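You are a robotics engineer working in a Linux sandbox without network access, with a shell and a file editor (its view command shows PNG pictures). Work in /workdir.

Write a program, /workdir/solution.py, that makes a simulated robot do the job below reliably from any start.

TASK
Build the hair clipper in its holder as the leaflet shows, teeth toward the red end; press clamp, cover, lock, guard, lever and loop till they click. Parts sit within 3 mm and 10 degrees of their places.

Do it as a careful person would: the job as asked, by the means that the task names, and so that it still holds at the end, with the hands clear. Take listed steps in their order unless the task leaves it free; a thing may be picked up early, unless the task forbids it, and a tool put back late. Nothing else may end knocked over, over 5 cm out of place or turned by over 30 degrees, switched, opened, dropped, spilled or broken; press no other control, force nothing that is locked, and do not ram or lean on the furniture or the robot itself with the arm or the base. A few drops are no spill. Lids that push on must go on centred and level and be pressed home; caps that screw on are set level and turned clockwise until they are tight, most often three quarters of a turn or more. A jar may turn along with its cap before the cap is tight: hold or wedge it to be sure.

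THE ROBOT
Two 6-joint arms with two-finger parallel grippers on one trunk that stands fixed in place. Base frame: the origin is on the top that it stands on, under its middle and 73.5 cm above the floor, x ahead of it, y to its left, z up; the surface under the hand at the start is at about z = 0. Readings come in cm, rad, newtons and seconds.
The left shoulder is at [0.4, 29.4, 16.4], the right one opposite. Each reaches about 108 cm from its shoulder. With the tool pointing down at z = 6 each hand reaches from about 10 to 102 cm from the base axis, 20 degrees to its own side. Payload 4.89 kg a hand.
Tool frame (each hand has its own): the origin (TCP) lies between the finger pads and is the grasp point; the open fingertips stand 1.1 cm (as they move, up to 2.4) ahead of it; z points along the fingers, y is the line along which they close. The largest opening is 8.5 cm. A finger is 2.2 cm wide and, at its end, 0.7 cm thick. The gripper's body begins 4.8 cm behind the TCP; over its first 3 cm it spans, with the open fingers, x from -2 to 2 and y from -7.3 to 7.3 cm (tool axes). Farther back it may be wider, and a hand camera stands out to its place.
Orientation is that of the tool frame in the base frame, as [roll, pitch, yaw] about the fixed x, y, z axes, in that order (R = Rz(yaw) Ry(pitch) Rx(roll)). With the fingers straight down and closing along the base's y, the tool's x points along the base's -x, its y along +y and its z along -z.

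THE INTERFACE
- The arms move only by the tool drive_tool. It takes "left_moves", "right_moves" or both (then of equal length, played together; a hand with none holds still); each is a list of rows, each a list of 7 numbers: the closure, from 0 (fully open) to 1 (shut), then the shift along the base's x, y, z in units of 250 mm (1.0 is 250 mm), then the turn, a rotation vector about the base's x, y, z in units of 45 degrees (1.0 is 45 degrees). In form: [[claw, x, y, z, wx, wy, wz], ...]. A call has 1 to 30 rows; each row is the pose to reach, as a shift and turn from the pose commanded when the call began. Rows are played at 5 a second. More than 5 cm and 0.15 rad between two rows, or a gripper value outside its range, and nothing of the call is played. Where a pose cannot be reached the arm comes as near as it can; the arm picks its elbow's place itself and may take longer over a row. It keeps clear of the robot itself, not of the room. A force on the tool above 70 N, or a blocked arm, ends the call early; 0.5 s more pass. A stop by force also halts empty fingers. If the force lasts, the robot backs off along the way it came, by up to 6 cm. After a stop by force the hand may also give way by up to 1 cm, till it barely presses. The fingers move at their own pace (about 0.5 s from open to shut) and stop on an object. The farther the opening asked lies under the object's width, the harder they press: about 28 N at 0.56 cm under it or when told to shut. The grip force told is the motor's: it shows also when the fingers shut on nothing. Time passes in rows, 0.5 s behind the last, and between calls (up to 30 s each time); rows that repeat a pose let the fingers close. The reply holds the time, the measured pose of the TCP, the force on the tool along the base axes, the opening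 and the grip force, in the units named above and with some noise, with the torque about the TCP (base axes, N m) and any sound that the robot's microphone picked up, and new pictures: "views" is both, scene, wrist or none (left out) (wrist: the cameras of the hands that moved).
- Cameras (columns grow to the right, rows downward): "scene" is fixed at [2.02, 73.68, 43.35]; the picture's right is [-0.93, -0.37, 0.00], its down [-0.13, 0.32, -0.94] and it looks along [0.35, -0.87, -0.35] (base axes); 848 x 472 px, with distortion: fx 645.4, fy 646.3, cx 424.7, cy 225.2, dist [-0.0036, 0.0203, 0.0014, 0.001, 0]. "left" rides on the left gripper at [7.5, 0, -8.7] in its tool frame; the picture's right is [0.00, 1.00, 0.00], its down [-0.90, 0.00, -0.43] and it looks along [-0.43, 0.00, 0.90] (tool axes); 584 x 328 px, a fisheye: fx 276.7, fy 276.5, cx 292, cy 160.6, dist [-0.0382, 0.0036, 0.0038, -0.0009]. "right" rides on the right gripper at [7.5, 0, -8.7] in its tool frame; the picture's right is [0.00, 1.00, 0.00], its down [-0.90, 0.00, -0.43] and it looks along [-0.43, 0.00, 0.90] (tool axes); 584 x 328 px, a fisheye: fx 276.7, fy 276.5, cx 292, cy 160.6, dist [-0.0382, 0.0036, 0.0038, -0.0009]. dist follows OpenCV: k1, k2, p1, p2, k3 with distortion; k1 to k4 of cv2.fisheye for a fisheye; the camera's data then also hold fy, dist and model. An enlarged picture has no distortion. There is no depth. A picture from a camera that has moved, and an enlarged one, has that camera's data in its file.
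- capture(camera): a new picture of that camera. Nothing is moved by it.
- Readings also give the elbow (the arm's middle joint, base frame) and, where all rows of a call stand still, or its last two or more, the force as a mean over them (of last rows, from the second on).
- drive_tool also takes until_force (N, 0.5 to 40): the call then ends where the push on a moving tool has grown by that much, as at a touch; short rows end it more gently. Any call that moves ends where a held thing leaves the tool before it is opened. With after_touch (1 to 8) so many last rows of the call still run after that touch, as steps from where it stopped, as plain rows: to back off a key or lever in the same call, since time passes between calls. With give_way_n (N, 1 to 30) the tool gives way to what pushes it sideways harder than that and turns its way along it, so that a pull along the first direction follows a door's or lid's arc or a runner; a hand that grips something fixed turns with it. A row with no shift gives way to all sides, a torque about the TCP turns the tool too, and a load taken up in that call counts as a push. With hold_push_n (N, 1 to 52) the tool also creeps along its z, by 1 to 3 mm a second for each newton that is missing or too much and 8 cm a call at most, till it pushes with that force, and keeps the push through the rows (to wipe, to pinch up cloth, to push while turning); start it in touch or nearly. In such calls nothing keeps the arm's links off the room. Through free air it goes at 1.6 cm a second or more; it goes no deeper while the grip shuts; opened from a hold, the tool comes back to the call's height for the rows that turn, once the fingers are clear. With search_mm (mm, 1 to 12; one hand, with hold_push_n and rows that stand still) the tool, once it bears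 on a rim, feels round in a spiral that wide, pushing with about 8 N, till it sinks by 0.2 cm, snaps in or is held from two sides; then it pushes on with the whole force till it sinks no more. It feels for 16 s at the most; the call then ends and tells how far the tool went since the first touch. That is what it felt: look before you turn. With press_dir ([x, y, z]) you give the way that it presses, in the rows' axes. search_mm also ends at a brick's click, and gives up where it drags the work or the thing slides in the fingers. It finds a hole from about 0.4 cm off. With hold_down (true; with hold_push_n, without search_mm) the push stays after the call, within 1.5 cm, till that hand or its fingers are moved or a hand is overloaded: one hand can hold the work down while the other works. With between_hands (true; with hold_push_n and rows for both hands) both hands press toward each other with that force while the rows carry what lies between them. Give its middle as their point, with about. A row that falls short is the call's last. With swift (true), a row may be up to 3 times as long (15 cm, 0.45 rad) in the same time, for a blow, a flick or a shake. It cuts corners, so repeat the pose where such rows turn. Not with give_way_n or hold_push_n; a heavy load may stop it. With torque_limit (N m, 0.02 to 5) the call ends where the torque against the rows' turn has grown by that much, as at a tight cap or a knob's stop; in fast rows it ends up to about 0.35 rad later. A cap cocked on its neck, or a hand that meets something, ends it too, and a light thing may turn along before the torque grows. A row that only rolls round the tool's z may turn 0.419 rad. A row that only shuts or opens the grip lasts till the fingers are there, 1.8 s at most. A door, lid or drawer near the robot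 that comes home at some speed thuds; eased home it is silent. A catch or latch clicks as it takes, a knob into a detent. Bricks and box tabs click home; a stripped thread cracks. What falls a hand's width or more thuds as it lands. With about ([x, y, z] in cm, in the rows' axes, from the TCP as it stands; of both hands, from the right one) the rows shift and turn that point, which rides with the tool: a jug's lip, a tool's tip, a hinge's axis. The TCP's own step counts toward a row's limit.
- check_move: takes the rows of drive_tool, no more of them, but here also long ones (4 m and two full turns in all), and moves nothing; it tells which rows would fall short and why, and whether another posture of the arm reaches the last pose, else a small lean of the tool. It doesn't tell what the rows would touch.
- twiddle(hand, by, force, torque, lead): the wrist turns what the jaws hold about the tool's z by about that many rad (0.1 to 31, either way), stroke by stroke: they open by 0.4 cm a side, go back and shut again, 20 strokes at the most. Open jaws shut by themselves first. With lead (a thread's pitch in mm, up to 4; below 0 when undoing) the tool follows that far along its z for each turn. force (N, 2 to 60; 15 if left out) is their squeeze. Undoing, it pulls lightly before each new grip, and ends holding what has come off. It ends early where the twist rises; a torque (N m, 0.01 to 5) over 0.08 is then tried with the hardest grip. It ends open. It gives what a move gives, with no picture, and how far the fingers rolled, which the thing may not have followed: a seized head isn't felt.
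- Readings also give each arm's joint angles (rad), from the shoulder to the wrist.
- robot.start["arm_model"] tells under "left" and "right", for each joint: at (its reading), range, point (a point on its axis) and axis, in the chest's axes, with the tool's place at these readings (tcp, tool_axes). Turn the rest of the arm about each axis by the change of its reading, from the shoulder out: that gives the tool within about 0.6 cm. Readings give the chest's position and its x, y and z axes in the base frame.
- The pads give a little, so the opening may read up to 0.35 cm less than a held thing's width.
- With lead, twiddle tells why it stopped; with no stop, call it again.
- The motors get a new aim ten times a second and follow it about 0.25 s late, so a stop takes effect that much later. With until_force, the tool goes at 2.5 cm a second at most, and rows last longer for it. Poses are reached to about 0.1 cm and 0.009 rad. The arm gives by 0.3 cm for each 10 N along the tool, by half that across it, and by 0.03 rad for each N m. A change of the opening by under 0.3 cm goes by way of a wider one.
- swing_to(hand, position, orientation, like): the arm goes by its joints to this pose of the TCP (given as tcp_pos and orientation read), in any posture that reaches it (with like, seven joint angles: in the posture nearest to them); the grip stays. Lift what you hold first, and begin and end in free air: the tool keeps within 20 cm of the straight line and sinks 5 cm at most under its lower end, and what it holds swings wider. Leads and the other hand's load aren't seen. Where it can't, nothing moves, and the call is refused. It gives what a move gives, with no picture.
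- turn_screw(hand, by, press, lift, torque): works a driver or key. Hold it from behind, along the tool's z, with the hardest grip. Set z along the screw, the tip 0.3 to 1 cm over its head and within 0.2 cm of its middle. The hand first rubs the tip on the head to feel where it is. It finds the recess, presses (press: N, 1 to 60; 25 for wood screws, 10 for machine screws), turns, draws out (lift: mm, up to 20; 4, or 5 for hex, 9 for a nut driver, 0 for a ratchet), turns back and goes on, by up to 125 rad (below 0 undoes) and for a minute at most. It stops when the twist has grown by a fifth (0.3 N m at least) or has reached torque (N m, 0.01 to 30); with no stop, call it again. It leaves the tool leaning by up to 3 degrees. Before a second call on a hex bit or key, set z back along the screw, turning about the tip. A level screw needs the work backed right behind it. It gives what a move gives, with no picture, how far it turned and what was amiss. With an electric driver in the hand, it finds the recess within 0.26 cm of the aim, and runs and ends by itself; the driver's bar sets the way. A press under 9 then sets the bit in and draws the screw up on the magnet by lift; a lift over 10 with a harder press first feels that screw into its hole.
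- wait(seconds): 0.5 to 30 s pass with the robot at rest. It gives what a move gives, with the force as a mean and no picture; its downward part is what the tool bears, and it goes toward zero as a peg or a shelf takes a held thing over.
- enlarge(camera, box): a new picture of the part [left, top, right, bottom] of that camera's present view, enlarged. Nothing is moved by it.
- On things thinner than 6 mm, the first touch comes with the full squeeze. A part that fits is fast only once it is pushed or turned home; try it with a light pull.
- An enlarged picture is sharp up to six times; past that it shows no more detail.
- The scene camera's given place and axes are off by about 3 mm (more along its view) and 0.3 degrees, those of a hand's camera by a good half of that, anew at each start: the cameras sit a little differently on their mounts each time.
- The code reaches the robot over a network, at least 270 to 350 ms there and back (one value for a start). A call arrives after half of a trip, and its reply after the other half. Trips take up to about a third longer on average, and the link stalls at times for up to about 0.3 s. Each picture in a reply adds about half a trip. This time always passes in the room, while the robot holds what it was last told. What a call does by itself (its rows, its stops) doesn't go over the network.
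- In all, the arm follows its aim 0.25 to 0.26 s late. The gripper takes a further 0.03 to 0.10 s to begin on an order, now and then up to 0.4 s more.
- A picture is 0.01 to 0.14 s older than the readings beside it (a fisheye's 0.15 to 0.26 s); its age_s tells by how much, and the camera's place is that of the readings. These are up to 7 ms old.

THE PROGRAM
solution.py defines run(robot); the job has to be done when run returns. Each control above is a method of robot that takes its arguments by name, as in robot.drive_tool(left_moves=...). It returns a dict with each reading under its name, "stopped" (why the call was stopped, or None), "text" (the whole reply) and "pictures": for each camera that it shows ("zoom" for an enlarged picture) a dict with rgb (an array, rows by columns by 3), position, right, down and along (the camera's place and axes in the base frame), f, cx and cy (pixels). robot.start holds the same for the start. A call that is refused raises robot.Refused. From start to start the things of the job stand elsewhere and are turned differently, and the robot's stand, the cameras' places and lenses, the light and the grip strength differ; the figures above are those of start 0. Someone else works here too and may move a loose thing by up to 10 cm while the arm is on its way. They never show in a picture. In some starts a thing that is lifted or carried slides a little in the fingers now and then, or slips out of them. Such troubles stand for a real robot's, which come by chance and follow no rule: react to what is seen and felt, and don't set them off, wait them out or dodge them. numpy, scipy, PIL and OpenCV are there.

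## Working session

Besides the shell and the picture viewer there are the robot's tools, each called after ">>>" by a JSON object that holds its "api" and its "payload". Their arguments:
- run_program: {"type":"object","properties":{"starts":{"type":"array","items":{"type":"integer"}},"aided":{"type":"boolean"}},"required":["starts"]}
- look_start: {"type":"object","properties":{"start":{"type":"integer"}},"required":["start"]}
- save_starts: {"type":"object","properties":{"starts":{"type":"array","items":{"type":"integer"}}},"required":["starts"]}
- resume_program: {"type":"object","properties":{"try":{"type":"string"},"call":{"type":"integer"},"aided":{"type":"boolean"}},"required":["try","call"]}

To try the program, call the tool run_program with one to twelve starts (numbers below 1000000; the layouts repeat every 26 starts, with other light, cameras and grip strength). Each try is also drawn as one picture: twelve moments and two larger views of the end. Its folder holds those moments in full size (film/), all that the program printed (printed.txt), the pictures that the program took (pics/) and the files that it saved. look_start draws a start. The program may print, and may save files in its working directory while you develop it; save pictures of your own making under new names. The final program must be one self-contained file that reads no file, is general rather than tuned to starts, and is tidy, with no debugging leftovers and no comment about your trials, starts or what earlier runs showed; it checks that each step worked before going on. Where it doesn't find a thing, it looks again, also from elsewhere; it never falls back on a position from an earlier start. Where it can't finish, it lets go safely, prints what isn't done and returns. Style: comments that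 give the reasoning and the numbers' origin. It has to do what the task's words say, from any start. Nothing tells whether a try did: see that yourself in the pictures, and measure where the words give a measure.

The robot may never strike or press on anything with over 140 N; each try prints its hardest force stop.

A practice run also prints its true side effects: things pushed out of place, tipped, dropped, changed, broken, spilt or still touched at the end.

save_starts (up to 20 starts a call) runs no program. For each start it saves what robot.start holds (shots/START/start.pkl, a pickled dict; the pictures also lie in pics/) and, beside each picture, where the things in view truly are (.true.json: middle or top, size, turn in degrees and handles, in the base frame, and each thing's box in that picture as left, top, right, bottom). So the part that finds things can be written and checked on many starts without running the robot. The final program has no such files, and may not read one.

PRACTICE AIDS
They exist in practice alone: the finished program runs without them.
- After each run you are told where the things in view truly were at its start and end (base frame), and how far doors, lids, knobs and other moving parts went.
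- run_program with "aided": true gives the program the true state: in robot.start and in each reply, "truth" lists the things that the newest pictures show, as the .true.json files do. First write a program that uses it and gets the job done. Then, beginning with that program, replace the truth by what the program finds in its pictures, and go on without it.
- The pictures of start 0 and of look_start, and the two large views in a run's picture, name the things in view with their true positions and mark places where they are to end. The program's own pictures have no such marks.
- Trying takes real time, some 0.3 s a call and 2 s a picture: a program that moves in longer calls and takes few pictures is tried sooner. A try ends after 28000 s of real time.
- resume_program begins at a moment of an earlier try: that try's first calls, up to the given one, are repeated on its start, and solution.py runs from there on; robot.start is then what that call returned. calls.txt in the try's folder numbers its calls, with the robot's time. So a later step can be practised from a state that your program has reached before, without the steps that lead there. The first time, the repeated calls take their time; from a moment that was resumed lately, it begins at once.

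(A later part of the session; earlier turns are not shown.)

```bash
cd /workdir && cat src/30_vision.py src/50_room.py src/55_find.py
```

```text
# ---------------------------------------------------------------- seeing

class View:
    """A picture, the pose of its camera (x right, y down, z along), and the (shape, pose) pairs that hide things."""

    def __init__(self, picture, camera, hiders=()):
        self.rgb = np.ascontiguousarray(picture["rgb"])
        self.camera, self.hiders = camera, list(hiders)
        self.size = np.array(self.rgb.shape[1::-1])
        self.focal = np.array([picture["f"], picture.get("fy", picture["f"])], float)
        self.centre = np.array([picture["cx"], picture["cy"]], float)
        self.fisheye = np.array(picture["dist"][:4], float) if picture.get("model") == "fisheye" else None
        self.smooth = cv2.GaussianBlur(self.rgb.astype(np.float32), (0, 0), 0.9)

    def project(self, points):
        P = (np.asarray(points, float) - self.camera[:3, 3]) @ self.camera[:3, :3]
        if self.fisheye is None:
            return self.centre + self.focal * P[..., :2] / np.maximum(P[..., 2:], 1e-3)
        radius = np.linalg.norm(P[..., :2], axis=-1, keepdims=True) + 1e-12
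        angle = np.arctan2(radius, P[..., 2:])
        return self.centre + self.focal * P[..., :2] / radius * self.bent(angle)

    def bent(self, angle):
        return angle * np.polyval(np.r_[self.fisheye[::-1], 1], angle ** 2)

    def meet(self, pixels, z):
        """Where the rays of these pixels meet the level z."""
        q = (np.asarray(pixels, float) - self.centre) / self.focal
        if self.fisheye is not None:
            radius = np.linalg.norm(q, axis=-1, keepdims=True) + 1e-12
            angles = np.linspace(0, 1.45, 200)
            q = q / radius * np.tan(np.interp(radius, self.bent(angles), angles))
        ray = np.concatenate([q, np.ones_like(q[..., :1])], -1) @ self.camera[:3, :3].T
        return self.camera[:3, 3] + ray * (z - self.camera[2, 3]) / ray[..., 2:]

    def scale(self, point):
        """Pixels per cm at this point."""
        return np.linalg.norm(self.project(point + 0.01 * self.camera[:3, 1]) - self.project(point)) * 100

    def inside(self, pixels, margin=3):
        return ((pixels >= margin) & (pixels < self.size - margin - 1)).all(-1)

    def sample(self, pixels):
        Q = np.asarray(pixels, np.float32)
        return cv2.remap(self.smooth, Q[..., 0], Q[..., 1], cv2.INTER_LINEAR, borderMode=cv2.BORDER_REPLICATE)

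    def edges_of(self, shape, T, hiders=()):
        """The shape's edge points in sight (own frame), their pixels, and the edges' normals in the picture."""
        eye = apply(inv(T), self.camera[:3, 3])
        points, facing = shape.facing(eye)
        seen = np.flatnonzero(facing)
        seen = seen[~shape.hides(points[seen], eye)]
        for other, place in self.hiders + list(hiders):
            back = inv(place)
            seen = seen[~other.hides(apply(back @ T, points[seen]), apply(back, self.camera[:3, 3]))]
        pixels = self.project(apply(T, points[seen]))
        along = self.project(apply(T, points[seen] + 0.01 * shape.tangents[seen])) - pixels
        return points[seen], pixels, unit(np.c_[-along[:, 1], along[:, 0]])

    def nearest_edges(self, pixels, normals, reach):
        """For each pixel: how far along its normal the likeliest edge lies, and how clear that is (0 to 1)."""
        steps = np.arange(-np.ceil(reach) - 1, np.ceil(reach) + 1.01, 0.5)
        line = pixels[:, None] + normals[:, None] * steps[:, None]
        along = np.c_[normals[:, 1], -normals[:, 0]][:, None]
        before, middle, after = (self.sample(line + d * along) for d in (-1.5, 0, 1.5))
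        profile = (before + middle + after) / 3
        across = np.linalg.norm(profile[:, 2:] - profile[:, :-2], axis=2)
        # A true edge changes across the line and not along it.
        clear = np.maximum(0, across - 0.5 * np.linalg.norm(after - before, axis=2)[:, 1:-1])[:, 1:-1]
        peak = (across[:, 1:-1] >= across[:, :-2]) & (across[:, 1:-1] > across[:, 2:])
        merit = peak * clear ** 0.7 * np.exp(-(steps[2:-2] / reach) ** 2)
        rows, best = np.arange(len(pixels)), merit.argmax(1)
        a, b, c = (across[rows, best + k] for k in range(3))
        offset = steps[best + 2] + 0.25 * np.clip((a - c) / np.minimum(a - 2 * b + c, -1e-6), -1, 1)
        strength = (clear * peak)[rows, best] ** 2
        return offset, strength / (strength + FAINT ** 2)


FAINT = 4.0         # grey levels per pixel: an edge this faint counts half; the cameras' grain stays under it
EDGE_ERROR = 0.06   # cm: what one edge point is worth, given that its neighbours share the model's error


def matches(view, shape, T, reach, hiders=()):
    """Edge points (own frame), where the picture has them, their normals and weights; reach in cm."""
    points, pixels, normals = view.edges_of(shape, T, hiders)
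    keep = view.inside(pixels)
    points, pixels, normals = points[keep], pixels[keep], normals[keep]
    if not len(points):
        return points, pixels, normals, np.zeros(0)
    offset, weight = view.nearest_edges(pixels, normals, max(2.0, reach * view.scale(apply(T, points.mean(0)))))
    return points, pixels + normals * offset[:, None], normals, weight


def settle(misfit, weight, v, spread, tolerance):
    """Robust Gauss-Newton steps on misfit(v) (cm), with v held near zero by its spread."""
    free = np.flatnonzero(spread)
    for _ in range(4):
        r = misfit(v)
        J = np.array([(misfit(v + 1e-4 * np.eye(len(v))[k]) - r) / 1e-4 for k in free]).T
        w = weight / (1 + (r / tolerance) ** 2) / EDGE_ERROR ** 2
        v = v.copy()
        v[free] -= np.linalg.solve(J.T @ (J * w[:, None]) + np.diag(spread[free] ** -2.0),
                                   J.T @ (w * r) + v[free] / spread[free] ** 2)
    return v


def fit(view, shape, start, spread, hiders=(), about=None, reaches=(0.2, 0.12, 0.07, 0.05)):
    """Lays the shape's edges on the picture's. spread: how far it may shift (cm) and turn (rad) in the frame
    about. Gives the pose and the share of the edges that were found there."""
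    about = start if about is None else about
    spread, rest, v = np.array(spread, float), inv(about) @ start, np.zeros(6)
    for reach in reaches:
        T = about @ twist(v) @ rest
        points, pixels, normals, weight = matches(view, shape, T, reach, hiders)
        if len(points) < 8:
            return start, 0.0
        scale = view.scale(apply(T, points.mean(0)))

        def misfit(u):
            return ((view.project(apply(about @ twist(u) @ rest, points)) - pixels) * normals).sum(1) / scale
        v = settle(misfit, weight, v, spread, max(0.3 * reach, 0.6 / scale))
    return about @ twist(v) @ rest, float(np.mean(weight * np.exp(-(misfit(v) / max(0.035, 1 / scale)) ** 2)))


def scan(view, shape, poses, radius, grain, keep):
    """Tries each pose at every level shift up to radius, in steps of grain (cm); gives the best (merit, pose)."""
    middle = apply(poses[0], shape.middle)
    scale = view.scale(middle)
    shrink = min(1.0, 1 / (grain * scale))
    span, half = int(np.ceil(radius * scale * shrink)), int((radius + 1.3 * shape.reach) * scale * shrink) + 4
    small = cv2.resize(view.rgb, None, fx=shrink, fy=shrink, interpolation=cv2.INTER_AREA)
    origin = np.round(view.project(middle) * shrink) - half
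    small = cv2.warpAffine(small, np.c_[np.eye(2), -origin], (2 * half + 1,) * 2, borderMode=cv2.BORDER_REPLICATE)
    gy, gx = np.gradient(cv2.GaussianBlur(small.astype(np.float32), (0, 0), 0.6), axis=(0, 1))
    xx, xy, yy = (gx * gx).sum(2), (gx * gy).sum(2), (gy * gy).sum(2)
    # For twelve ways: how much more the colour changes that way than at right angles to it.
    maps = np.array([(xx - yy) * np.cos(a) + 2 * xy * np.sin(a) for a in np.arange(12) * np.pi / 6], np.float32)
    maps = np.maximum(maps / (xx + yy + (1.5 * FAINT) ** 2), -0.2)
    in_picture = view.inside((np.dstack(np.indices(xx.shape)[::-1]) + origin) / shrink, 0)
    windows = np.lib.stride_tricks.sliding_window_view(maps * in_picture, (2 * span + 1,) * 2, (1, 2))
    found = []
    for T in poses:
        _, pixels, normals = view.edges_of(shape, T)
        if len(pixels) < 8:
            continue
        every = 1 + len(pixels) // 250
        corner = np.round((pixels[::every] + 0.5) * shrink - 0.5 - origin).astype(int) - span
        corner = np.clip(corner, 0, 2 * (half - span))
        way = np.round(np.arctan2(normals[::every, 1], normals[::every, 0]) * 12 / np.pi).astype(int) % 12
        merit = windows[way, corner[:, 1], corner[:, 0]].mean(0)
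        # Shadows, highlights and evenly spaced teeth give side peaks, and the true one need not be the highest.
        peaks = np.argwhere(merit == cv2.dilate(merit, np.ones((5, 5))))
        middle = apply(T, shape.middle)
        for peak in peaks[np.argsort(-merit[tuple(peaks.T)])[:3]]:
            shift = view.meet(view.project(middle) + (peak[::-1] - span) / shrink, middle[2]) - middle
            found.append((float(merit[tuple(peak)]), pose(*shift) @ T))
    best = []
    for merit, T in sorted(found, key=lambda f: -f[0]):
        if len(best) < keep and all(apart(shape, T, other) > 3.5 * grain for _, other in best):
            best.append((merit, T))
    return best


def apart(shape, A, B):
    """How far the shape's farthest point moves between two poses."""
    return np.linalg.norm(apply(A, shape.hull) - apply(B, shape.hull), axis=1).max()


def turned(shape, T, turns):
    """The shape at T turned about the vertical through its middle, by each of the turns."""
    pivot = shape.pivot(T)
    return [pivot @ pose(yaw=turn) @ inv(pivot) @ T for turn in turns]


def placings(view, shape, near, radius, turns, keep):
    """The shape's best fits in the stance of the pose near, within radius of it and turned by one of the turns."""
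    pixel = 1 / view.scale(apply(near, shape.middle))
    grain, fits = max(0.06, shape.reach / 30, radius / 40, pixel), []
    for _, T in scan(view, shape, turned(shape, near, turns), radius, grain, keep):
        if grain > max(0.1, pixel):
            T = (scan(view, shape, turned(shape, T, np.arange(-3, 3.1, 0.75)), 2 * grain, 0.08, 1) or [(0, T)])[0][1]
        fits.append(fit(view, shape, T, [0.3, 0.3, 0, 0, 0, 0.1], about=shape.pivot(T)))
    return fits


def place_of(view, shape, near, radius, turns):
    return max(placings(view, shape, near, radius, turns, 5), key=lambda f: f[1], default=(near, 0.0))


def imprint(view, shape, T):
    """The shape's clear edges just as this enlarged picture has them. That holds from this viewpoint only, but it
    is free of the model's errors, which would else pass for a slide of the part in the fingers."""
    points, pixels, normals, weight = matches(view, shape, T, 0.06)
    clear, camera = weight > 0.7, inv(T) @ view.camera
    depth = apply(inv(camera), points[clear])[:, 2:]
    copy = Shape(shape.spacing)
    copy.points = apply(camera, np.c_[(pixels[clear] - view.centre) / view.focal * depth, depth])
    copy.tangents = normals[clear, ::-1] * [1, -1] @ camera[:3, :2].T
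    copy.n1 = copy.n2 = unit(camera[:3, 3] - copy.points)
    copy.radius, copy.kind = np.zeros(len(depth)), np.full(len(depth), MARK)
    return copy
# ---------------------------------------------------------------- keeping clear

LEAFLET_SECTION = [(-9.65, 0), (9.65, 0), (5.65, 26.5)]     # its stand from the side, (y, z)
LEAFLET_HALF_WIDTH = 21.0
PEDESTAL = np.array([(0, 0, z, 5.0) for z in (2, 6, 10, 14)] + [(-1, 0, z, 3.0) for z in range(18, 60, 5)])
BUILT_HEIGHT = 7.2      # of the holder with the whole clipper in it
CARRY_HEIGHT = 8.5      # of the lowest thing that moves with the hand


def gap_between(balls, others):
    return (np.linalg.norm(balls[:, None, :3] - others[:, :3], axis=2) - balls[:, 3:] - others[:, 3]).min()


def gap_to(balls, T, ends, section):
    """Least gap from balls to a counter-clockwise convex section (y, z), drawn out along x between the ends."""
    p = apply(inv(T), balls[:, :3])
    side = np.roll(section, -1, 0) - np.array(section)
    q = p[:, None, 1:] - section
    foot = np.clip((q * side).sum(2) / (side ** 2).sum(1), 0, 1)[..., None] * side
    across = np.linalg.norm(q - foot, axis=2).min(1)
    across[(side[:, 0] * q[..., 1] > side[:, 1] * q[..., 0]).all(1)] *= -1
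    along = np.maximum(ends[0] - p[:, 0], p[:, 0] - ends[1])
    distance = np.where((across > 0) & (along > 0), np.hypot(across, along), np.maximum(across, along))
    return (distance - balls[:, 3]).min()


def gap_to_box(balls, T, low, high):
    return gap_to(balls, T, (low[0], high[0]),
                  [(low[1], low[2]), (high[1], low[2]), (high[1], high[2]), (low[1], high[2])])


class Room:
    """What a moving arm has to keep clear of; the robot itself guards only against its own body."""

    def __init__(self, arms):
        self.arms = arms
        self.leaflets = []
        # Walls stand just beyond the table's right and front edges; until seen, they are taken to be near.
        self.right, self.front = arms[1].base[1] - 8, 68.0

    def rest_pose(self, arm):
        """High up and turned inward, which swings the shoulder's motor back and out of the other hand's way."""
        return pose(*arm.base, 0, -arm.side * 45) @ pose(26, -arm.side * WRIST_OFFSET, 67)

    def clearance(self, arm, T, opening, load=None, other_at=None):
        """The room to spare (cm) with the hand at T and the other at rest: toward the room, and toward the robot."""
        balls = arm.balls(T, opening)
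        if balls is None or abs(arm.wrist(T)) > WRIST_RANGE:
            return np.array([-10.0, -10.0])
        hand, own = balls[:HAND_BALLS], balls[-12:]
        if load is not None:
            balls = np.vstack([balls, np.c_[apply(T, load), np.full(len(load), 0.5)]])
        other = self.arms[arm is self.arms[0]]
        others = other.balls(self.rest_pose(other) if other_at is None else other_at, OPEN)
        room = [(hand[:6, 2] - hand[:6, 3]).min() - 1.5, (balls[:-4, 1] - balls[:-4, 3]).min() - (self.right - 2),
                self.front + 2 - (balls[:, 0] + balls[:, 3]).max()]
        room += [gap_to(balls, leaflet, (-LEAFLET_HALF_WIDTH, LEAFLET_HALF_WIDTH), LEAFLET_SECTION) - 0.7
                 for leaflet in self.leaflets]
        # The margins toward the robot's own parts are those at which check_move begins to object.
        robot = [gap_between(balls, others) - 2.0, gap_between(balls, PEDESTAL), gap_between(hand, own) - 2.0]
        return np.array([min(room), min(robot)])

    def ease(self, arm, T):
        """For choosing among poses that would all serve: the room to spare, of which 1 cm is enough."""
        return min(1, *self.clearance(arm, T, OPEN))

    def route(self, arm, goal, load=None):
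        """Poses that lead to the goal: up or back along the fingers, across over everything low, and in again."""
        start, other = arm.aim, self.arms[arm is self.arms[0]]
        lowest = np.vstack([[(x, y, -2.5) for x in (-1.1, 1.1) for y in (-5, 5)]] + ([] if load is None else [load]))

        def raised(T, height, way):
            return pose(*way * max(0, height - apply(T, lowest)[:, 2].min()) / way[2]) @ T

        def spare(T):
            return self.clearance(arm, T, arm.opening, load, other.aim)

        def passable(stops, need):
            return all((spare(T) >= need).all() for A, B in zip(stops, stops[1:]) for T in arm.line(A, B, 3.0))
        if np.linalg.norm(np.cross(goal[:3, 3] - start[:3, 3], goal[:3, 2])) < 1.0 and \
                np.linalg.norm(untwist(inv(start) @ goal)[3:]) < 0.2:
            return [goal]
        ways = []
        for height in (CARRY_HEIGHT, 15, 30, 45, 56):
            for back in {False, not (upright(start) and upright(goal))}:
                A, B = (raised(T, height, T[:3, 2] if back else np.array([0, 0, 1.0])) for T in (start, goal))
                ways.append([start, A, B, goal])
                for x, y, wrist in np.ndindex(3, 5, 2):
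                    via = pose(20 + 10 * x, 12 * y - 24, max(height + 2.5, min(A[2, 3], B[2, 3])))
                    ways.append([start, A, via @ pose(yaw=arm.heading(via) + arm.wrist((A, B)[wrist])), B, goal])
        ways.sort(key=lambda way: len(way) + sum(np.linalg.norm((A - B)[:3, 3]) for A, B in zip(way, way[1:])))
        at_ends = np.minimum(spare(start), spare(goal))
        for enough, less in ((1.0, 0.3), (0.0, 0.6), (-1.0, 1.0)):
            for way in ways:
                if passable(way, np.minimum(enough, at_ends - less)):
                    return way[1:]
        raise Stopped(f"the {arm.name} hand has no free way")
# ---------------------------------------------------------------- finding things on the table

TABLE_BACK = -4.0       # the robot stands at the table's back edge
LEFT_END = 62.0         # of the part of the table that is searched
# The parts' mean colours against the table's, as tones_of gives them.
TONES = {"shell": (-.64, -.07, .1), "slider": (-.13, .57, -.51), "board": (-.17, -.28, -.2), "motor": (.23, -.03, 0),
         "battery": (.04, -.38, .5), "clamp": (.42, .07, -.88), "cover": (-.21, -.06, .06), "block": (.67, -.04, .01),
         "gold plate": (.24, .14, -.66), "steel plate": (.56, -.04, .04), "lock": (-.39, .8, -.02),
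         "guard": (-.35, -.1, .11), "lever": (.36, -.07, .05), "loop": (-.24, -.61, .06)}


def log_colours(view, points):
    """The logarithm of the colour at each of a two-dimensional array of points, and which of them are in sight."""
    pixels = view.project(points)
    return np.log(view.sample(pixels) + 8), view.inside(pixels)


def find_leaflets(views):
    """The poses of the leaflets on their stands, by the rim of the bright paper against the dark table."""
    slope = unit(np.r_[0, np.subtract(LEAFLET_SECTION[2], LEAFLET_SECTION[0])])
    foot = np.r_[0, LEAFLET_SECTION[0][0], 0.3]
    rim = [(foot + [x, 0, 0], -slope) for x in np.linspace(-19, 19, 14)]
    # From outside the stand's foot plate ends the bright patch, from inside the sloping sheet does.
    rim += [(foot + [side * LEAFLET_HALF_WIDTH, 0, 0] + way * d, np.array([side, 0, 0]))
            for side in (1, -1) for way in (slope, np.array([0, 1, 0])) for d in (2, 4, 6, 8)]
    points, outward = np.array(rim).transpose(1, 0, 2)

    def merits(places, offset):
        turns = Rotation.from_euler("z", places[:, 2:], degrees=True).as_matrix()
        merit = []
        for view in views:
            (inner, seen), (outer, also) = (log_colours(view, np.einsum("nij,kj->nki", turns, points + d * outward)
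                                                        + (places * [1, 1, 0])[:, None]) for d in (-offset, offset))
            merit.append((np.clip((inner - outer).min(2) / 0.4, -1, 1) * (seen & also)).mean(1))
        return np.max(merit, axis=0)
    places = np.mgrid[40:72:1.5, -40:95:1.5, -105:-74:3.0].reshape(3, -1).T      # a leaflet faces the robot
    merit, found = merits(places, 1.3), []
    while len(found) < 2 and merit.max() > 0.3:
        near = places[merit.argmax()] + np.mgrid[-1.8:1.9:0.3, -1.8:1.9:0.3, -4:4.1:0.8].reshape(3, -1).T
        x, y, yaw = near[(merits(near, 0.4) + merits(near, 0.8)).argmax()]
        found.append(pose(x, y, 0, yaw))
        merit[np.abs(places[:, 1] - y) < 2 * LEAFLET_HALF_WIDTH] = 0
    return found


def find_right_edge(view, base):
    """Where the table ends beyond the arm's base: the first line along which its colour steps."""
    ys = np.arange(base[1] - 6.5, base[1] - 28, -0.25)
    colours, _ = log_colours(view, np.array([[(x, y, 0) for x in np.arange(18, 50.0)] for y in ys]))
    steps = np.median(np.linalg.norm(colours[4:] - colours[:-4], axis=2), axis=1)
    return ys[2 + np.argmax(steps > min(0.1, 0.5 * steps.max()))]


def find_holder(view, shape):
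    """The holder is the one wooden thing that is over 6 cm wide; its x points to the red end."""
    grid = np.mgrid[12:50:0.25, -40:40:0.25, 2:3].reshape(3, 152, 320).transpose(1, 2, 0)
    colours, seen = log_colours(view, grid)
    warmth = colours[..., 0] - colours[..., 2]
    wood = ((warmth > np.median(warmth) + 0.25) & seen).astype(np.uint8)
    wood = cv2.morphologyEx(cv2.morphologyEx(wood, cv2.MORPH_CLOSE, np.ones((3, 3))), cv2.MORPH_OPEN,
                            cv2.getStructuringElement(cv2.MORPH_ELLIPSE, (25, 25)))
    count, labels = cv2.connectedComponents(wood)
    T, quality = max((place_of(view, shape, pose(*grid[labels == label].mean(0)[:2]), 3, np.arange(0, 360, 2.0))
                      for label in range(1, count)), key=lambda f: f[1], default=(None, 0))
    if quality < 0.2:
        return None
    ends = [T, T @ pose(yaw=180)]
    tops = [apply(end, [(x, y, 3.86) for x in (7.3, 7.9, 8.5) for y in (-0.8, 0, 0.8)]) for end in ends]
    colours, _ = log_colours(view, np.array(tops))
    return ends[(colours[..., 0] - colours[..., 1]).max(1).argmax()]


def free_table(view, room, balls, solids):
    """Which pixels show the table or what lies loose on it. balls: the arms. solids: (corners, pose)."""
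    pixels = np.dstack(np.meshgrid(*(np.arange(n) for n in view.size)))
    x, y, _ = view.meet(pixels, 0).transpose(2, 0, 1)
    free = ((x > TABLE_BACK) & (x < room.front) & (y > room.right + 1) & (y < LEFT_END + 4)).astype(np.uint8)
    cube = np.array(list(np.ndindex(3, 3, 3))) - 1.0
    hulls = [ball[:3] + ball[3] * unit(cube) for ball in balls] + [apply(T, corners) for corners, T in solids]
    for hull in hulls:
        if ((hull - view.camera[:3, 3]) @ view.camera[:3, 2]).min() > 1:
            cv2.fillConvexPoly(free, cv2.convexHull(view.project(hull).astype(np.int32)), 0)
    return cv2.erode(free, np.ones((9, 9))) > 0


def spots(view, free):
    """The outlines (pixels) of what stands out from the table by its sharp edges."""
    slope = np.linalg.norm(np.concatenate(np.gradient(np.log(view.smooth + 8), axis=(0, 1)), axis=2), axis=2)
    edges = ((slope > max(0.05, 4 * np.median(slope[free]))) & free).astype(np.uint8)
    edges = cv2.morphologyEx(edges, cv2.MORPH_CLOSE, np.ones((5, 5)))
    return [outline[:, 0] for outline in cv2.findContours(edges, cv2.RETR_EXTERNAL, cv2.CHAIN_APPROX_SIMPLE)[0]]


def tones_of(view, free):
    """Each pixel's colour against the table's, which takes out the light's: as brightness, redness and blueness."""
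    colours = np.log(view.smooth + 8)
    red, green, blue = (colours - np.median(colours[free], axis=0)).transpose(2, 0, 1)
    return np.dstack([green, red - green, blue - green])


def off_tone(part, tone):
    """How unlike the part's a tone is, in units of what lamps and cameras do to it."""
    usual = np.array(TONES[part.name])
    return np.linalg.norm((tone - usual) / np.r_[0.22, 0.05 + 0.2 * np.abs(usual[1:]).max() * np.ones(2)], axis=-1)


def merit_of(view, tones, part, T, quality):
    """How well a fit explains the picture: the share of edges found, less for a wrong colour or what is cut off."""
    pixels = view.project(apply(T, part.shape.inner))
    seen = view.inside(pixels)
    if seen.mean() < 0.5:
        return 0.0
    column, row = pixels[seen].astype(int).T
    return quality * seen.mean() * np.exp(-(off_tone(part, tones[row, column].mean(0)) / 4) ** 2)


def sightings(view, free, parts):
    """The ways to explain a spot on the table by one of the parts, as (merit, part, pose)."""
    tones, found = tones_of(view, free), []
    scale = view.scale(view.meet(view.size / 2, 0))
    marked = [(cv2.minAreaRect(view.meet(outline, 0.8)[:, :2].astype(np.float32)),
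               np.nonzero(cv2.fillPoly(np.zeros(free.shape, np.uint8), [outline], 1))) for outline in spots(view, free)]
    for part, stance in [(part, stance) for part in parts for stance in part.stances()]:
        width, length = np.sort(np.ptp(apply(stance, part.shape.hull)[:, :2], axis=0))
        blurred = cv2.blur(tones, (1 + int(0.6 * width * scale),) * 2)
        turns = np.arange(0, 360 / part.fold if upright(stance) else 360, 4 if length > 6 else 9)
        for (middle, sides, _), (rows, columns) in marked:
            off = off_tone(part, blurred[rows, columns])
            if min(sides) < 0.7 * width or max(sides) < 0.7 * length or off.min() > 3:
                continue
            # Shadows make a spot about 2 cm larger than its part; a still larger one holds several things.
            near, radius, trust = middle, abs(max(sides) - length) / 2 + 0.5, 1.0
            if radius > 2.3 + length / 4:
                near, radius, trust = view.meet([columns[off.argmin()], rows[off.argmin()]], 1)[:2], length / 2 + 0.5, 0.8
            found += [(trust * merit_of(view, tones, part, T, quality), part, T)
                      for T, quality in placings(view, part.shape, pose(*near) @ stance, radius, turns, 2)]
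    return found


def share_out(found, lying):
    """Adds to lying (part: pose) each part's best sighting that no better one has claimed."""
    def within(part, T, other, U):
        middle = np.r_[apply(T, part.shape.middle), 0][None]
        return gap_to_box(middle, U, other.low - [0, 0, 3], other.high + [0, 0, 3]) < 0.3
    # Chance fits a small part more easily than a large one.
    for merit, part, T in sorted(found, key=lambda f: -f[0] - 0.02 * f[1].shape.reach):
        if merit > 0.25 and part not in lying and \
                not any(within(part, T, *other) or within(*other, part, T) for other in lying.items()):
            lying[part] = T


def recognised(view, part, near):
    """The pose of the part that lies within 2 cm of the point near, and the share of its edges that were found."""
    fits = [place_of(view, part.shape, pose(*near[:2]) @ stance, 2, np.arange(0, 360, 4.0)) for stance in part.stances()]
    # Several parts look the same upside down.
    best = max(fits, key=lambda f: f[1] + 0.05 * upright(f[0]))
    # Look-alikes can crowd the true pose out of a scan, so each quarter turn gets a chance of its own.
    fits = [place_of(view, part.shape, best[0], 0.7, (turn - 3, turn, turn + 3)) for turn in (0, 90, 180, 270)]
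    T, quality = max(best, *fits, key=lambda f: f[1])
    if part.name == "battery" and upright(T):
        # Its ends differ in little but the colour of the gold contact.
        colours, _ = log_colours(view, apply(T, [[(2.1, 0, 1.92), (-2.1, 0, 1.92)]]))
        T = T @ pose(yaw=180 * (colours[0, :, 0] - colours[0, :, 2]).argmax())
    return T, quality
```

```bash
cd /workdir && cat src/60_holds.py; cat dev/hooks.py; cat mk; cat dev/exp5.py; cat dev/odd.py; cat dev/lg
```

```text
# ---------------------------------------------------------------- choosing a hold

SPARE_OPENING = 1.2     # the fingers come down this much wider than the part
LOOK_HEIGHT = 10.0      # over the grip: from there the camera has the part near the middle of its picture
LEANS = (-30, 60)       # how far the hand can lean at the table, toward its camera and away from it


def fingertips(hand, width):
    """The two ends of the line on which the fingertips end."""
    return apply(hand, [(x, 0, -tip_depth(width)) for x in (-1.1, 1.1)])


class Hold:
    """A way to take a part. turn: by how much it is taken as turned, where that looks the same. lean: of the hand
    against the part's own z. Only the part's own grip with no lean is direct: with any other the part is first
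    moved to a better spot, and stood upright on the way."""

    def __init__(self, part, arm, turn, crosswise, flip, lean):
        self.part, self.arm, self.turn = part, arm, pose(yaw=turn)
        tips, self.width = part.cross if crosswise else part.grip
        # The hand leans about the part's middle, so that the pads cover it from any side.
        middle = pose(*tips[:2, 3], part.shape.middle[2], yaw_of(tips) + flip)
        self.tips = middle @ pitch(lean) @ pose(z=tips[2, 3] - middle[2, 3])
        self.key = (arm.name, crosswise, (turn + flip) % 360, lean)
        self.direct = not crosswise and not lean
        # Unflipped, the camera looks from the tail, with most of the shell in sight.
        self.cost = (flip > 0) if self.direct else 20 + crosswise + abs(lean) / 5 + abs(lean - np.clip(lean, *LEANS))
        self.held = self.imprint = None     # once taken: the part's pose in the hand, and how it looks there
        self.misses = 0

    def hand(self, place):
        """The hand for the part at place. The fingertips may brush the table (3 N), or they ride up over a plate."""
        hand = place @ self.turn @ self.tips @ pose(z=tip_depth(self.width))
        return pose(z=max(0, -0.12 - fingertips(hand, self.width)[:, 2].min())) @ hand

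    def trouble(self, hand, room, boxes):
        """What counts against this hand pose, from 0 up; infinite where it can't be. boxes: what stands around."""
        if abs(hand[2, 1]) > 0.3 or hand[2, 2] < 0.4:
            return np.inf
        opening, way = self.width + SPARE_OPENING, [hand @ pose(z=z) for z in (0, 5, LOOK_HEIGHT)]
        to_room, to_robot = np.min([room.clearance(self.arm, T, opening) for T in way], axis=0)
        # Of itself the robot keeps clear, and its balls are up to 3 cm too large: that is worth a try, as a last resort.
        if to_room < 0 or to_robot < -3:
            return np.inf
        balls = np.vstack([self.arm.balls(T, opening)[:HAND_BALLS] for T in way])
        crowded = min((gap_to_box(balls, *box) for box in boxes), default=1.0)
        return 2 * max(0, 2 - min(to_room, to_robot)) + 25 * (to_robot < 0) + 60 * max(0, 0.3 - crowded)

    def trouble_at(self, place, room, boxes, seat):
        """The same for taking the part from its place, and to its seat."""
        trouble = self.trouble(self.hand(place), room, boxes)
        if self.direct and trouble < np.inf:
            at_seat = room.clearance(self.arm, self.hand(seat @ inv(self.turn)), self.width + SPARE_OPENING).min()
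            trouble += 2 * max(0, 2 - at_seat) if at_seat > 0 else np.inf
        return trouble


def on_the_rest(part, place):
    return part.on_rest and upright(place) and place[2, 3] > REST_HEIGHT / 2


def holds_of(part, arms):
    return [Hold(part, arm, 360 * k // part.fold, crosswise, flip, lean)
            for arm in arms for k in range(part.fold) for crosswise in (False, True) for flip in (0, 180)
            for lean in range(-165, 181, 15)]


def best_hold(holds, place, room, boxes, seat, arm_at_work):
    best, least = None, np.inf
    for hold in sorted(holds, key=lambda hold: hold.cost + 2 * (hold.arm is not arm_at_work)):
        cost = hold.cost + 2 * (hold.arm is not arm_at_work)
        if cost < least:
            cost += hold.trouble_at(place, room, boxes, seat)
            if cost < least:
                best, least = hold, cost
    return best
import pickle, time, json, sys, os
np.set_printoptions(precision=3,suppress=True,linewidth=200)
NAMES={'shell':'open clipper shell','slider':'switch slider','board':'circuit board','motor':'clipper motor','battery':'battery pack','clamp':'motor clamp','cover':'clipper cover','block':'drive block','gold plate':'gold comb plate','steel plate':'steel comb plate','lock':'plate lock','guard':'grey guard comb','lever':'taper lever','loop':'hanging loop'}
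D=dict(n=0,part='-',view=None,items=[],truth={},t=0,resume=None,calls=0)
def save(name,v,**extra):
    d=dict(png=cv2.imencode('.png',v.rgb)[1],f=v.focal[0],fy=v.focal[1],cx=v.centre[0],cy=v.centre[1],camera=v.camera,**extra)
    if v.fisheye is not None: d.update(model='fisheye',dist=v.fisheye)
    pickle.dump(d,open(name+'.pkl','wb'))
def flush():
    v=D['view']
    if v is None: return
    im=v.rgb[...,::-1].copy(); items=list({id(m):(m,T,h,q) for m,T,h,q in sorted(D['items'],key=lambda i:i[3])}.values())
    for (m,T,h,q),col in zip(items,[(255,0,255),(0,255,0),(0,255,255),(255,255,0)]*9):
        _,uv,_=v.edges_of(m,T,h)
        for p in uv[v.inside(uv)]: cv2.circle(im,tuple(np.round(p*16).astype(int).tolist()),12,col,-1,cv2.LINE_AA,4)
    cv2.putText(im,v.tag+' '+' '.join('%.2f'%i[3] for i in items),(4,20),0,.6,(0,255,255),1); cv2.imwrite(v.tag+'.jpg',im)
    save(v.tag,v,items=[(getattr(m,'name',''),T,q) for m,T,h,q in items],**v.extra); D.update(view=None,items=[])
_view_of=Arm.view_of
def view_of(self,picture):
    flush(); v=_view_of(self,picture); D['n']+=1; f=sys._getframe(2)
    while f.f_code.co_name in('close_view','site_view','look_at','look'): f=f.f_back
    v.tag='%03d_%s_%s'%(D['n'],D['part'].replace(' ','-'),f.f_code.co_name); D['view']=v
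    v.extra=dict(hand=self.pose.copy(),width=self.width,truth=dict(D['truth']),arm=self.name); return v
Arm.view_of=view_of
_fit=fit
def fit(view,shape,start,spread,hiders=(),*a,**k):
    T,q=_fit(view,shape,start,spread,hiders,*a,**k)
    if view is D['view']: D['items'].append((shape,T,list(hiders),q))
    return T,q
class Proxy:
    def __init__(s,r): s.r=r; s.start=r.start; s.Refused=r.Refused; s.note(r.start)
    def note(s,rep):
        for t in rep.get('truth') or []: D['truth'][t['name']]=t
        D['t']=rep.get('time',D['t'])
    def __getattr__(s,name):
        def call(**k):
            rep=getattr(s.r,name)(**k); s.note(rep); D['calls']+=1
            extra=[l for l in rep['text'].split('\n') if l and not l.startswith(('left_','right_','chest','time','picture','head pan')) and 'joints allow' not in l]
            if name not in('enlarge','capture') and extra and not(name=='check_move' and 'fall short' not in rep['text']):
                a='left' if 'left_moves' in k or k.get('hand')=='left' else 'right'
                print('      [%.0f %d]'%(D['t'],D['calls']),' '.join(extra).replace('; the commanded pose is now the measured one','').replace("the force on the tool changed by as much as was asked; the commanded pose now lies on the row's line, as far along as the tool got",'TOUCH')[:330],rep.get(a+'_wrist_force'),rep.get(a+'_width'))
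            return rep
        return call
_init=Job.__init__
def init(self,robot):
    if D['resume']:
        st=pickle.load(open(D['resume'],'rb')); px=Proxy(robot); now=px.start; px.start=st['start']; _init(self,px)
        for a,(aim,op,mount) in zip(self.arms,st['arms']): a.read(now); a.aim,a.opening,a.mount=aim,op,mount
        self.arm=self.arms[st['arm']]; self.room.leaflets,self.room.right,self.room.front=st['leaflets']; self.holder_at=st['H']; self.shell_in_holder=st['S']
        self.built=self.parts[:st['built']]; self.lying={p:st['lying'][p.name] for p in self.parts if p.name in st['lying']}; D['calls']=st['calls']
        self.rest={p:st['rest'][p.name] for p in self.parts if p.name in st.get('rest',{})}; self.survey=lambda:None
    else: _init(self,Proxy(robot))
    for p in self.parts: p.shape.name=p.name
    self.holder.name='holder'
Job.__init__=init
_build_in=Job.build_in
def build_in(self,part):
    D['part']=part.name; print('==',part.name,'t %.0f call %d'%(D['t'],D['calls']),'cpu %.0f'%time.process_time())
    pickle.dump(dict(start=self.robot.start,arms=[(a.aim,a.opening,a.mount) for a in self.arms],arm=self.arms.index(self.arm),leaflets=(self.room.leaflets,self.room.right,self.room.front),H=self.holder_at,S=self.shell_in_holder,
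        built=len(self.built),lying={p.name:T for p,T in self.lying.items()},calls=D['calls'],more={},rest={p.name:T for p,T in self.rest.items()}),open('state_%s.pkl'%part.name.replace(' ','-'),'wb'))
    try: return _build_in(self,part)
    finally:
        flush(); t=D['truth'].get(NAMES[part.name])
        if t: print('  truth in seat',(apply(inv(self.seat_of(part)),t['centre'])-part.shape.middle).round(2),'yaw %.0f'%wrap(t['yaw']-yaw_of(self.seat_of(part))),'tilt',t['tilt'],t['foot_top_z'])
Job.build_in=build_in
def wrapm(cls,name,show):
    f=getattr(cls,name)
    def g(self,*a,**k):
        r=f(self,*a,**k); show(self,r,*a); return r
    setattr(cls,name,g)
wrapm(Job,'calibrate',lambda s,r:print('  mount',s.arm.name,untwist(s.arm.mount)*[1,1,1,1e3,1e3,1e3],'holder',s.holder_at[:3,3],yaw_of(s.holder_at)))
wrapm(Job,'grasp',lambda s,r,p,h:print('  grasp',h.key,'w',s.arm.width,r and untwist(inv(h.hand(s.arm.pose@h.held@inv(h.turn)))@s.arm.pose),r and len(h.imprint.points)))
_inf=Job.in_fingers
def in_fingers(s,v):
    h=s.hold.held; s.hold.imprint.name='imprint'; r=_inf(s,v); c=pose(*apply(h,s.hold.part.shape.middle))
    print('  in fingers',r,untwist(inv(c)@s.hold.held@inv(h)@c).round(2),'q0 %.2f max %.2f'%(D['items'][0][3],max(i[3] for i in D['items'])),'w',s.arm.width); return r
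Job.in_fingers=in_fingers
def show_seated(s,r,p):
    it=[i for i in D['items'] if i[0] is p.shape][-6:]
    print('  seated',r,np.round([i[3] for i in it],2),'shell',untwist(s.shell_in_holder)[[0,1,5]])
wrapm(Job,'seated',show_seated)
wrapm(Job,'lower',lambda s,r,p,g:print('  lower',r,'off',(inv(s.holder_at)[:3,:3]@(s.arm.pose-g)[:3,3]).round(2),'F',s.arm.force,'w',s.arm.width))
wrapm(Job,'recognise',lambda s,r,p:print('  recognise',r,'q',np.round(sorted([i[3] for i in D['items']])[::-1][:3],2),err(s,p)))
wrapm(Job,'search',lambda s,r,p:print('  search',err(s,p)))
wrapm(Job,'move_aside',lambda s,r:print('  moved aside',s.arm.pose[:3,3].round(1),'lean %.0f'%np.degrees(np.arccos(s.arm.pose[2,2]))))
wrapm(Job,'survey',lambda s,r:print('  survey',[(T[:2,3].round(1).tolist(),round(yaw_of(T))) for T in s.room.leaflets],[(t['centre'][:2],t['yaw']) for n,t in D['truth'].items() if 'leaflet' in n],'right',s.room.right,'missing',[p.name for p in s.parts if p not in s.lying]))
def err(s,p):
    t=D['truth'].get(NAMES[p.name])
    if not t: return ''
    if p not in s.lying: return 'truth %s yaw %s tilt %s'%(t['centre'],t['yaw'],t['tilt'])
    return 'at %s err %s %.0f tilt %s est %.0f'%(t['centre'],(apply(s.lying[p],p.shape.middle)-t['centre'])[:2].round(1),wrap(yaw_of(s.lying[p])-t['yaw'],360/p.fold),t['tilt'],np.degrees(np.arccos(min(1,s.lying[p][2,2]))))
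_run=Job.run
def jrun(self):
    import io,contextlib,traceback
    log=open('log.txt','w',buffering=1)
    with contextlib.redirect_stdout(log):
        try: _run(self)
        except Exception: traceback.print_exc(file=log)
        flush()
    print(len(self.built),open('log.txt').read()[-120:] if len(self.built)<14 else 'all')
Job.run=jrun

_go=Arm.go
def go(self,*g,**k):
    try: return _go(self,*g,**k)
    except Stopped as e:
        print('  STOPPED at',self.pose[:3,3].round(1),'goals',[x[:3,3].round(1).tolist() for x in g],str(e)[-50:]); raise
Arm.go=go
#!/bin/bash
# mk hooks aid exp1 : builds solution.py from the sources and these dev files
cd /workdir; cat src/*.py > solution.py; for f in "$@"; do if [ -f dev/$f.py ]; then cat dev/$f.py; else echo "$f"; fi >> solution.py; done; python3 -m py_compile solution.py; rm -rf __pycache__
def xrun(self):
    part=self.parts[len(self.built)]; self.holds=holds_of(part,self.arms); D['part']=part.name
    for _ in range(4):
        if self.hold is None: self.pick(part)
    arm,hold=self.arm,self.hold; hover=pose(z=5 if part.pivots else part.entry+1.5)
    def look():
        self.travel(hover@self.seat_of(part)@inv(hold.held))
        view=self.site_view(part,apply(arm.pose@hold.held,part.shape.middle)-[0,0,hover[2,3]/2.5]); self.in_fingers(view)
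        hiders=[(part.shape,arm.pose@hold.held)]+[(p.shape,self.seat_of(p)) for p in self.built[1:]]
        best=max((fit(view,self.parts[0].shape,self.seat_of(self.parts[0])@pose(0,y),[.05,.05,0,0,0,.005],hiders,reaches=(.1,.07,.05)) for y in(-.15,0,.15)),key=lambda f:f[1])
        print('  pin in holder',apply(inv(self.holder_at)@best[0],part.seat[:3,3]),'q %.2f'%best[1],'truth',D['truth'].get('open clipper shell'))
        return best[0]@part.seat@inv(hold.held)
    for r in (.3,.2,.12):
      for dx,dy in((0,1),(0,-1),(1,0),(-1,0)):
        goal=look(); g=pose(*(self.holder_at[:3,:3]@[r*dx,r*dy,0]))@goal; above=pose(z=part.entry+.3)@g
        arm.go(above); arm.trim(above); arm.advance([0,0,-.8],2,.06)
        print('OFFSET',r*dx,r*dy,'gap %.2f'%(arm.pose[2,3]-g[2,3]),arm.reply['stopped'] is not None,'F',inv(self.holder_at)[:3,:3]@arm.force)
        if 'snap' in arm.heard: return
_run=xrun
import sys,re,glob
def short(l):
    l=re.sub(r'the (left|right) tool went since the first touch','went',l).replace('it sank and bears again, or is held from two sides','SANK')
    l=re.sub(r'stopped in row \d+ \((left|right) hand\):','',l); l=re.sub(r' +',' ',l).replace('[ ','[').replace(' ]',']'); l=re.sub(r'(?<!\d)0\.','.',l)
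    return l.replace(' tilt 0','').replace('recognise','rec').replace('in fingers','inf').replace('the held thing left the tool','LEFT').strip()
if __name__=='__main__':
  lim=int(sys.argv[2]) if len(sys.argv)>2 else 14
  for d in sorted(glob.glob('runs/'+sys.argv[1]),key=lambda d:int(d.split('start')[1])):
    t=open(d+'/log.txt').read(); print('#####',d[5:],re.findall(r'right (-\S+) missing (.*)',t))
    for b in t.split('\n== ')[1:]:
        L=b.split('\n'); m=re.search(r'seated \[(.*?)\] (\S+)',b)
        bad=b.count('recognise')!=1 or 'False' in re.sub(r"grasp \(.*?\)",'',b) or 'None' in b or 'STOP' in b or 'topped:' in b or 'pop' in b or not m or 'Trace' in b
        if m and not bad:
            v=[abs(float(x)) for x in m.group(1).split()]; bad=max(v[:2])>.2 or max(v[3:])>.06 or float(m.group(2))<(.25 if L[0].startswith('guard') else .5)
        tr=re.search(r'truth in seat \[(.*?)\] yaw (\S+) tilt (\S+)',b)
        if tr and not bad: bad=max(abs(float(x)) for x in tr.group(1).split())>.25 or float(tr.group(3))>4 or (abs(float(tr.group(2)))>6 and L[0].split()[0] not in('slider','clamp','lock'))
        if bad:
            out=[short(l) for l in L[1:] if l.strip() and not re.search(r'\] (heard: snap )?stopped in row.*TOUCH',l)]
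            out=[re.sub(r'(grasp .* w \S+) \[.*','\\1',l) for l in out]
            print(' ==',L[0].split(' cpu')[0]); print('\n'.join('    '+l[:170] for l in (out if len(out)<=lim else out[:lim-3]+['...']+out[-3:])))
#!/bin/bash
# lg run [from-part] : short log
sed -n "/^== ${2:-}/,\$p" runs/$1/log.txt | sed 's/the \(left\|right\) tool went since the first touch/went/; s/it sank and bears again, or is held from two sides/SANK/; s/stopped in row [0-9]* (\(left\|right\) hand)://; s/  */ /g' | cut -c1-${3:-220}
```

```bash
cd /workdir && dev/lg 023_start18 loop 200 | head -60; echo; dev/lg 023_start17 lever 200 | head -30; cat runs/024_start17/log.txt | cut -c1-200 | head -60
```

```text
== loop t 697 call 340 cpu 83
 recognise True q [0.69 0.69 0.69] at [17.4, 42.0, 0.5] err [-0.1 0. ] -1 tilt 0 est 0
 truth in seat [-21.38 -17.55 -4.09] yaw -151 tilt 0 [0.0, 0.9]
Stopped: row 4 steps farther than a row can; nothing moved. Not built in: loop

== lever t 898 call 401 cpu 157
 recognise True q [0.72 0.7 0.47] at [17.4, 25.5, 0.6] err [-0. 0.] 1 tilt 0 est 0
 grasp ('right', False, 0, 0) w 3.99 [ 0.019 -0.014 -0.003 0.002 -0.005 -0.007] 141
 in fingers True [ 0. -0.01 0. -0. -0. 0. ] q0 0.73 max 0.74 w 3.99
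 [936 419] TOUCH [-1.1, -0.2, 3.9] 3.99
 [939 421] TOUCH [-1.7, 0.6, 3.1] 3.99
 [954 422] went: [-0.46, 0.14, -1.07] SANK [0.1, 0.4, 3.2] 3.99
 [956 423] TOUCH [-2.0, 0.1, 1.6] 3.99
 lower False off [-0.25 -0.36 -0.06] F [-2.4 -1.3 12.3] w 3.99
 in fingers True [ 0.02 -0. -0. 0. -0. 0. ] q0 0.71 max 0.72 w 3.99
 [965 429] TOUCH [0.4, 0.2, 1.2] 3.99
 [972 434] TOUCH [-0.8, 0.6, 1.6] 3.99
 [990 435] went: [-0.2, 0.01, -0.61] [-2.5, -2.2, 9.2] 3.99
 lower False off [-0.04 -0.17 -0.42] F [-3.8 -3.1 15.5] w 3.99
 [994 438] heard: snap [-0.6, 0.5, -2.1] 3.99
 in fingers True [ 0.04 -0. 0. 0. -0. 0. ] q0 0.46 max 0.57 w 3.99
 [1007 449] TOUCH [-0.2, -1.2, -0.3] 3.99
 [1009 450] TOUCH [1.2, 0.9, 0.2] 3.99
 [1011 451] TOUCH [-0.5, -0.1, -0.6] 3.99
 lower False off [ 0.04 0.01 -0. ] F [-0.5 -0.1 -0.6] w 3.99
 [1016 453] TOUCH [0.0, 0.2, -1.6] 3.99
 moved aside [25.5 3. 4.2] lean 0
 recognise True q [0.47 0.47 0.39] at [25.6, 1.8, 1.2] err [ 0.2 -0.1] 1 tilt 21 est 0
 [1026 457] TOUCH [0.6, -0.7, 0.1] 5.17
 STOPPED at [25.3 1.7 5.4] goals [[25.5, 3.0, 12.5], [25.3, 1.7, 11.0], [25.3, 1.7, 4.8]] es on the row's line, as far along as the tool got
 recognise True q [0.52 0.51 0.43] at [24.7, 0.6, 1.8] err [-0.5 -0.2] 1 tilt 0 est 0
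 grasp ('right', False, 180, 0) w 5.2 False False
 recognise True q [0.47 0.44 0.41] at [24.7, 0.6, 1.8] err [ 0.6 -0. ] -0 tilt 0 est 0
 [1061 468] TOUCH [0.2, 0.3, 0.9] 5.24
 STOPPED at [24.6 0.5 5. ] goals [[23.7, 0.4, 12.5], [24.8, 0.6, 11.0], [24.8, 0.6, 4.8]] es on the row's line, as far along as the tool got
  recognise True q [0.73 0.49 0.48] at [17.4, 25.5, 0.6] err [-0.1  0. ] 1 tilt 0 est 0
  grasp ('right', False, 0, 0) w 4.01 [ 0.006 -0.011 -0.003  0.    -0.003 -0.004] 150
  in fingers True [ 0.   -0.01  0.    0.   -0.    0.  ] q0 0.70 max 0.76 w 4.01
  pin in holder [ 3.086 -2.936  4.16 ] q 0.39 truth {'name': 'open clipper shell', 'centre': [34.3, 6.8, 4.7], 'size': [17.3, 6.0, 3.4], 'yaw': -90.0, 'tilt': 0, 'foot_top_z': [3.0, 6.5]}
      [937 420] stopped in row 3 (right hand): TOUCH [-4.1, -2.5, 4.7] 4.01
OFFSET 0.0 0.3 gap 1.78 True F [ 2.503 -4.098  4.7  ]
  in fingers True [ 0. -0. -0. -0.  0.  0.] q0 0.72 max 0.76 w 4.01
  pin in holder [ 3.108 -2.955  4.16 ] q 0.35 truth {'name': 'open clipper shell', 'centre': [34.4, 6.8, 4.7], 'size': [17.3, 6.0, 3.4], 'yaw': -90.0, 'tilt': 0, 'foot_top_z': [3.0, 6.5]}
      [948 429] stopped in row 8 (right hand): TOUCH [-0.9, -0.6, -0.2] 4.01
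OFFSET 0.0 -0.3 gap 0.73 True F [ 0.601 -0.9   -0.2  ]
  in fingers True [ 0. -0.  0.  0.  0.  0.] q0 0.69 max 0.75 w 4.01
  pin in holder [ 3.105 -2.953  4.16 ] q 0.26 truth {'name': 'open clipper shell', 'centre': [34.4, 6.8, 4.7], 'size': [17.3, 6.0, 3.4], 'yaw': -90.0, 'tilt': 0, 'foot_top_z': [3.0, 6.5]}
      [952 433] stopped in row 3 (right hand): TOUCH [-1.6, 0.9, 3.2] 4.01
OFFSET 0.3 0.0 gap 1.56 True F [-0.899 -1.601  3.2  ]
  in fingers True [-0. -0.  0. -0. -0.  0.] q0 0.70 max 0.75 w 4.01
  pin in holder [ 3.119 -2.964  4.16 ] q 0.24 truth {'name': 'open clipper shell', 'centre': [34.4, 6.7, 4.7], 'size': [17.3, 6.0, 3.4], 'yaw': -90.0, 'tilt': 0, 'foot_top_z': [3.0, 6.5]}
      [960 439] stopped in row 7 (right hand): TOUCH [0.4, -0.3, 0.3] 4.01
OFFSET -0.3 0.0 gap 0.75 True F [0.3 0.4 0.3]
  in fingers True [-0.  0.  0. -0. -0.  0.] q0 0.69 max 0.75 w 4.01
  pin in holder [ 3.103 -3.083  4.16 ] q 0.24 truth {'name': 'open clipper shell', 'centre': [34.4, 6.7, 4.7], 'size': [17.3, 6.0, 3.4], 'yaw': -90.0, 'tilt': 0, 'foot_top_z': [3.0, 6.5]}
      [965 443] stopped in row 5 (right hand): TOUCH [-1.6, -0.6, 3.1] 4.01
OFFSET 0.0 0.2 gap 1.57 True F [ 0.601 -1.6    3.1  ]
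  in fingers True [-0. -0. -0. -0.  0.  0.] q0 0.70 max 0.74 w 4.01
  pin in holder [ 3.104 -2.954  4.16 ] q 0.22 truth {'name': 'open clipper shell', 'centre': [34.4, 6.7, 4.7], 'size': [17.3, 6.0, 3.4], 'yaw': -90.0, 'tilt': 0, 'foot_top_z': [3.0, 6.5]}
      [978 455] stopped in row 8 (right hand): TOUCH [0.8, 0.3, -0.3] 4.01
OFFSET 0.0 -0.2 gap 0.73 True F [-0.301  0.8   -0.3  ]
  in fingers True [-0. -0.  0.  0.  0.  0.] q0 0.71 max 0.76 w 4.01
  pin in holder [ 3.125 -2.959  4.16 ] q 0.26 truth {'name': 'open clipper shell', 'centre': [34.4, 6.7, 4.7], 'size': [17.3, 6.0, 3.4], 'yaw': -90.0, 'tilt': 0, 'foot_top_z': [3.0, 6.5]}
OFFSET 0.2 0.0 gap 0.39 False F [-0.8    0.399 -0.4  ]
  in fingers True [-0.  0. -0.  0.  0.  0.] q0 0.71 max 0.75 w 4.01
  pin in holder [ 3.108 -2.953  4.16 ] q 0.24 truth {'name': 'open clipper shell', 'centre': [34.3, 6.7, 4.7], 'size': [17.3, 6.0, 3.4], 'yaw': -90.0, 'tilt': 0, 'foot_top_z': [3.0, 6.5]}
      [993 466] stopped in row 3 (right hand): TOUCH [-0.5, -0.9, 2.7] 4.01
OFFSET -0.2 0.0 gap 1.54 True F [ 0.9   -0.499  2.7  ]
  in fingers True [ 0.  0.  0. -0. -0.  0.] q0 0.69 max 0.74 w 4.01
  pin in holder [ 3.117 -2.961  4.16 ] q 0.35 truth {'name': 'open clipper shell', 'centre': [34.3, 6.8, 4.7], 'size': [17.3, 6.0, 3.4], 'yaw': -90.0, 'tilt': 0, 'foot_top_z': [3.0, 6.5]}
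      [997 470] stopped in row 2 (right hand): TOUCH [-4.7, -0.4, 2.0] 4.01
OFFSET 0.0 0.12 gap 1.59 True F [ 0.403 -4.7    2.   ]
  in fingers True [-0. -0. -0.  0. -0.  0.] q0 0.72 max 0.76 w 4.01
  pin in holder [ 3.111 -2.952  4.16 ] q 0.35 truth {'name': 'open clipper shell', 'centre': [34.3, 6.8, 4.7], 'size': [17.3, 6.0, 3.4], 'yaw': -90.0, 'tilt': 0, 'foot_top_z': [3.0, 6.5]}
      [1004 475] stopped in row 8 (right hand): TOUCH [0.7, -0.7, 0.6] 4.01
OFFSET 0.0 -0.12 gap 0.74 True F [0.7 0.7 0.6]
  in fingers True [-0. -0. -0. -0. -0.  0.] q0 0.73 max 0.76 w 4.01
  pin in holder [ 3.122 -2.943  4.16 ] q 0.40 truth {'name': 'open clipper shell', 'centre': [34.3, 6.8, 4.7], 'size': [17.3, 6.0, 3.4], 'yaw': -90.0, 'tilt': 0, 'foot_top_z': [3.0, 6.5]}
      [1008 479] stopped in row 2 (right hand): TOUCH [-2.1, -1.2, 0.7] 4.01
OFFSET 0.12 0.0 gap 1.03 True F [ 1.201 -2.099  0.7  ]
  in fingers True [-0. -0. -0.  0.  0.  0.] q0 0.72 max 0.77 w 4.01
  pin in holder [ 3.104 -2.934  4.16 ] q 0.30 truth {'name': 'open clipper shell', 'centre': [34.3, 6.8, 4.7], 'size': [17.3, 6.0, 3.4], 'yaw': -90.0, 'tilt': 0, 'foot_top_z': [3.0, 6.5]}
      [1013 483] stopped in row 2 (right hand): TOUCH [-0.7, -0.9, 2.1] 4.01
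OFFSET -0.12 0.0 gap 1.56 True F [ 0.9   -0.699  2.1  ]
```

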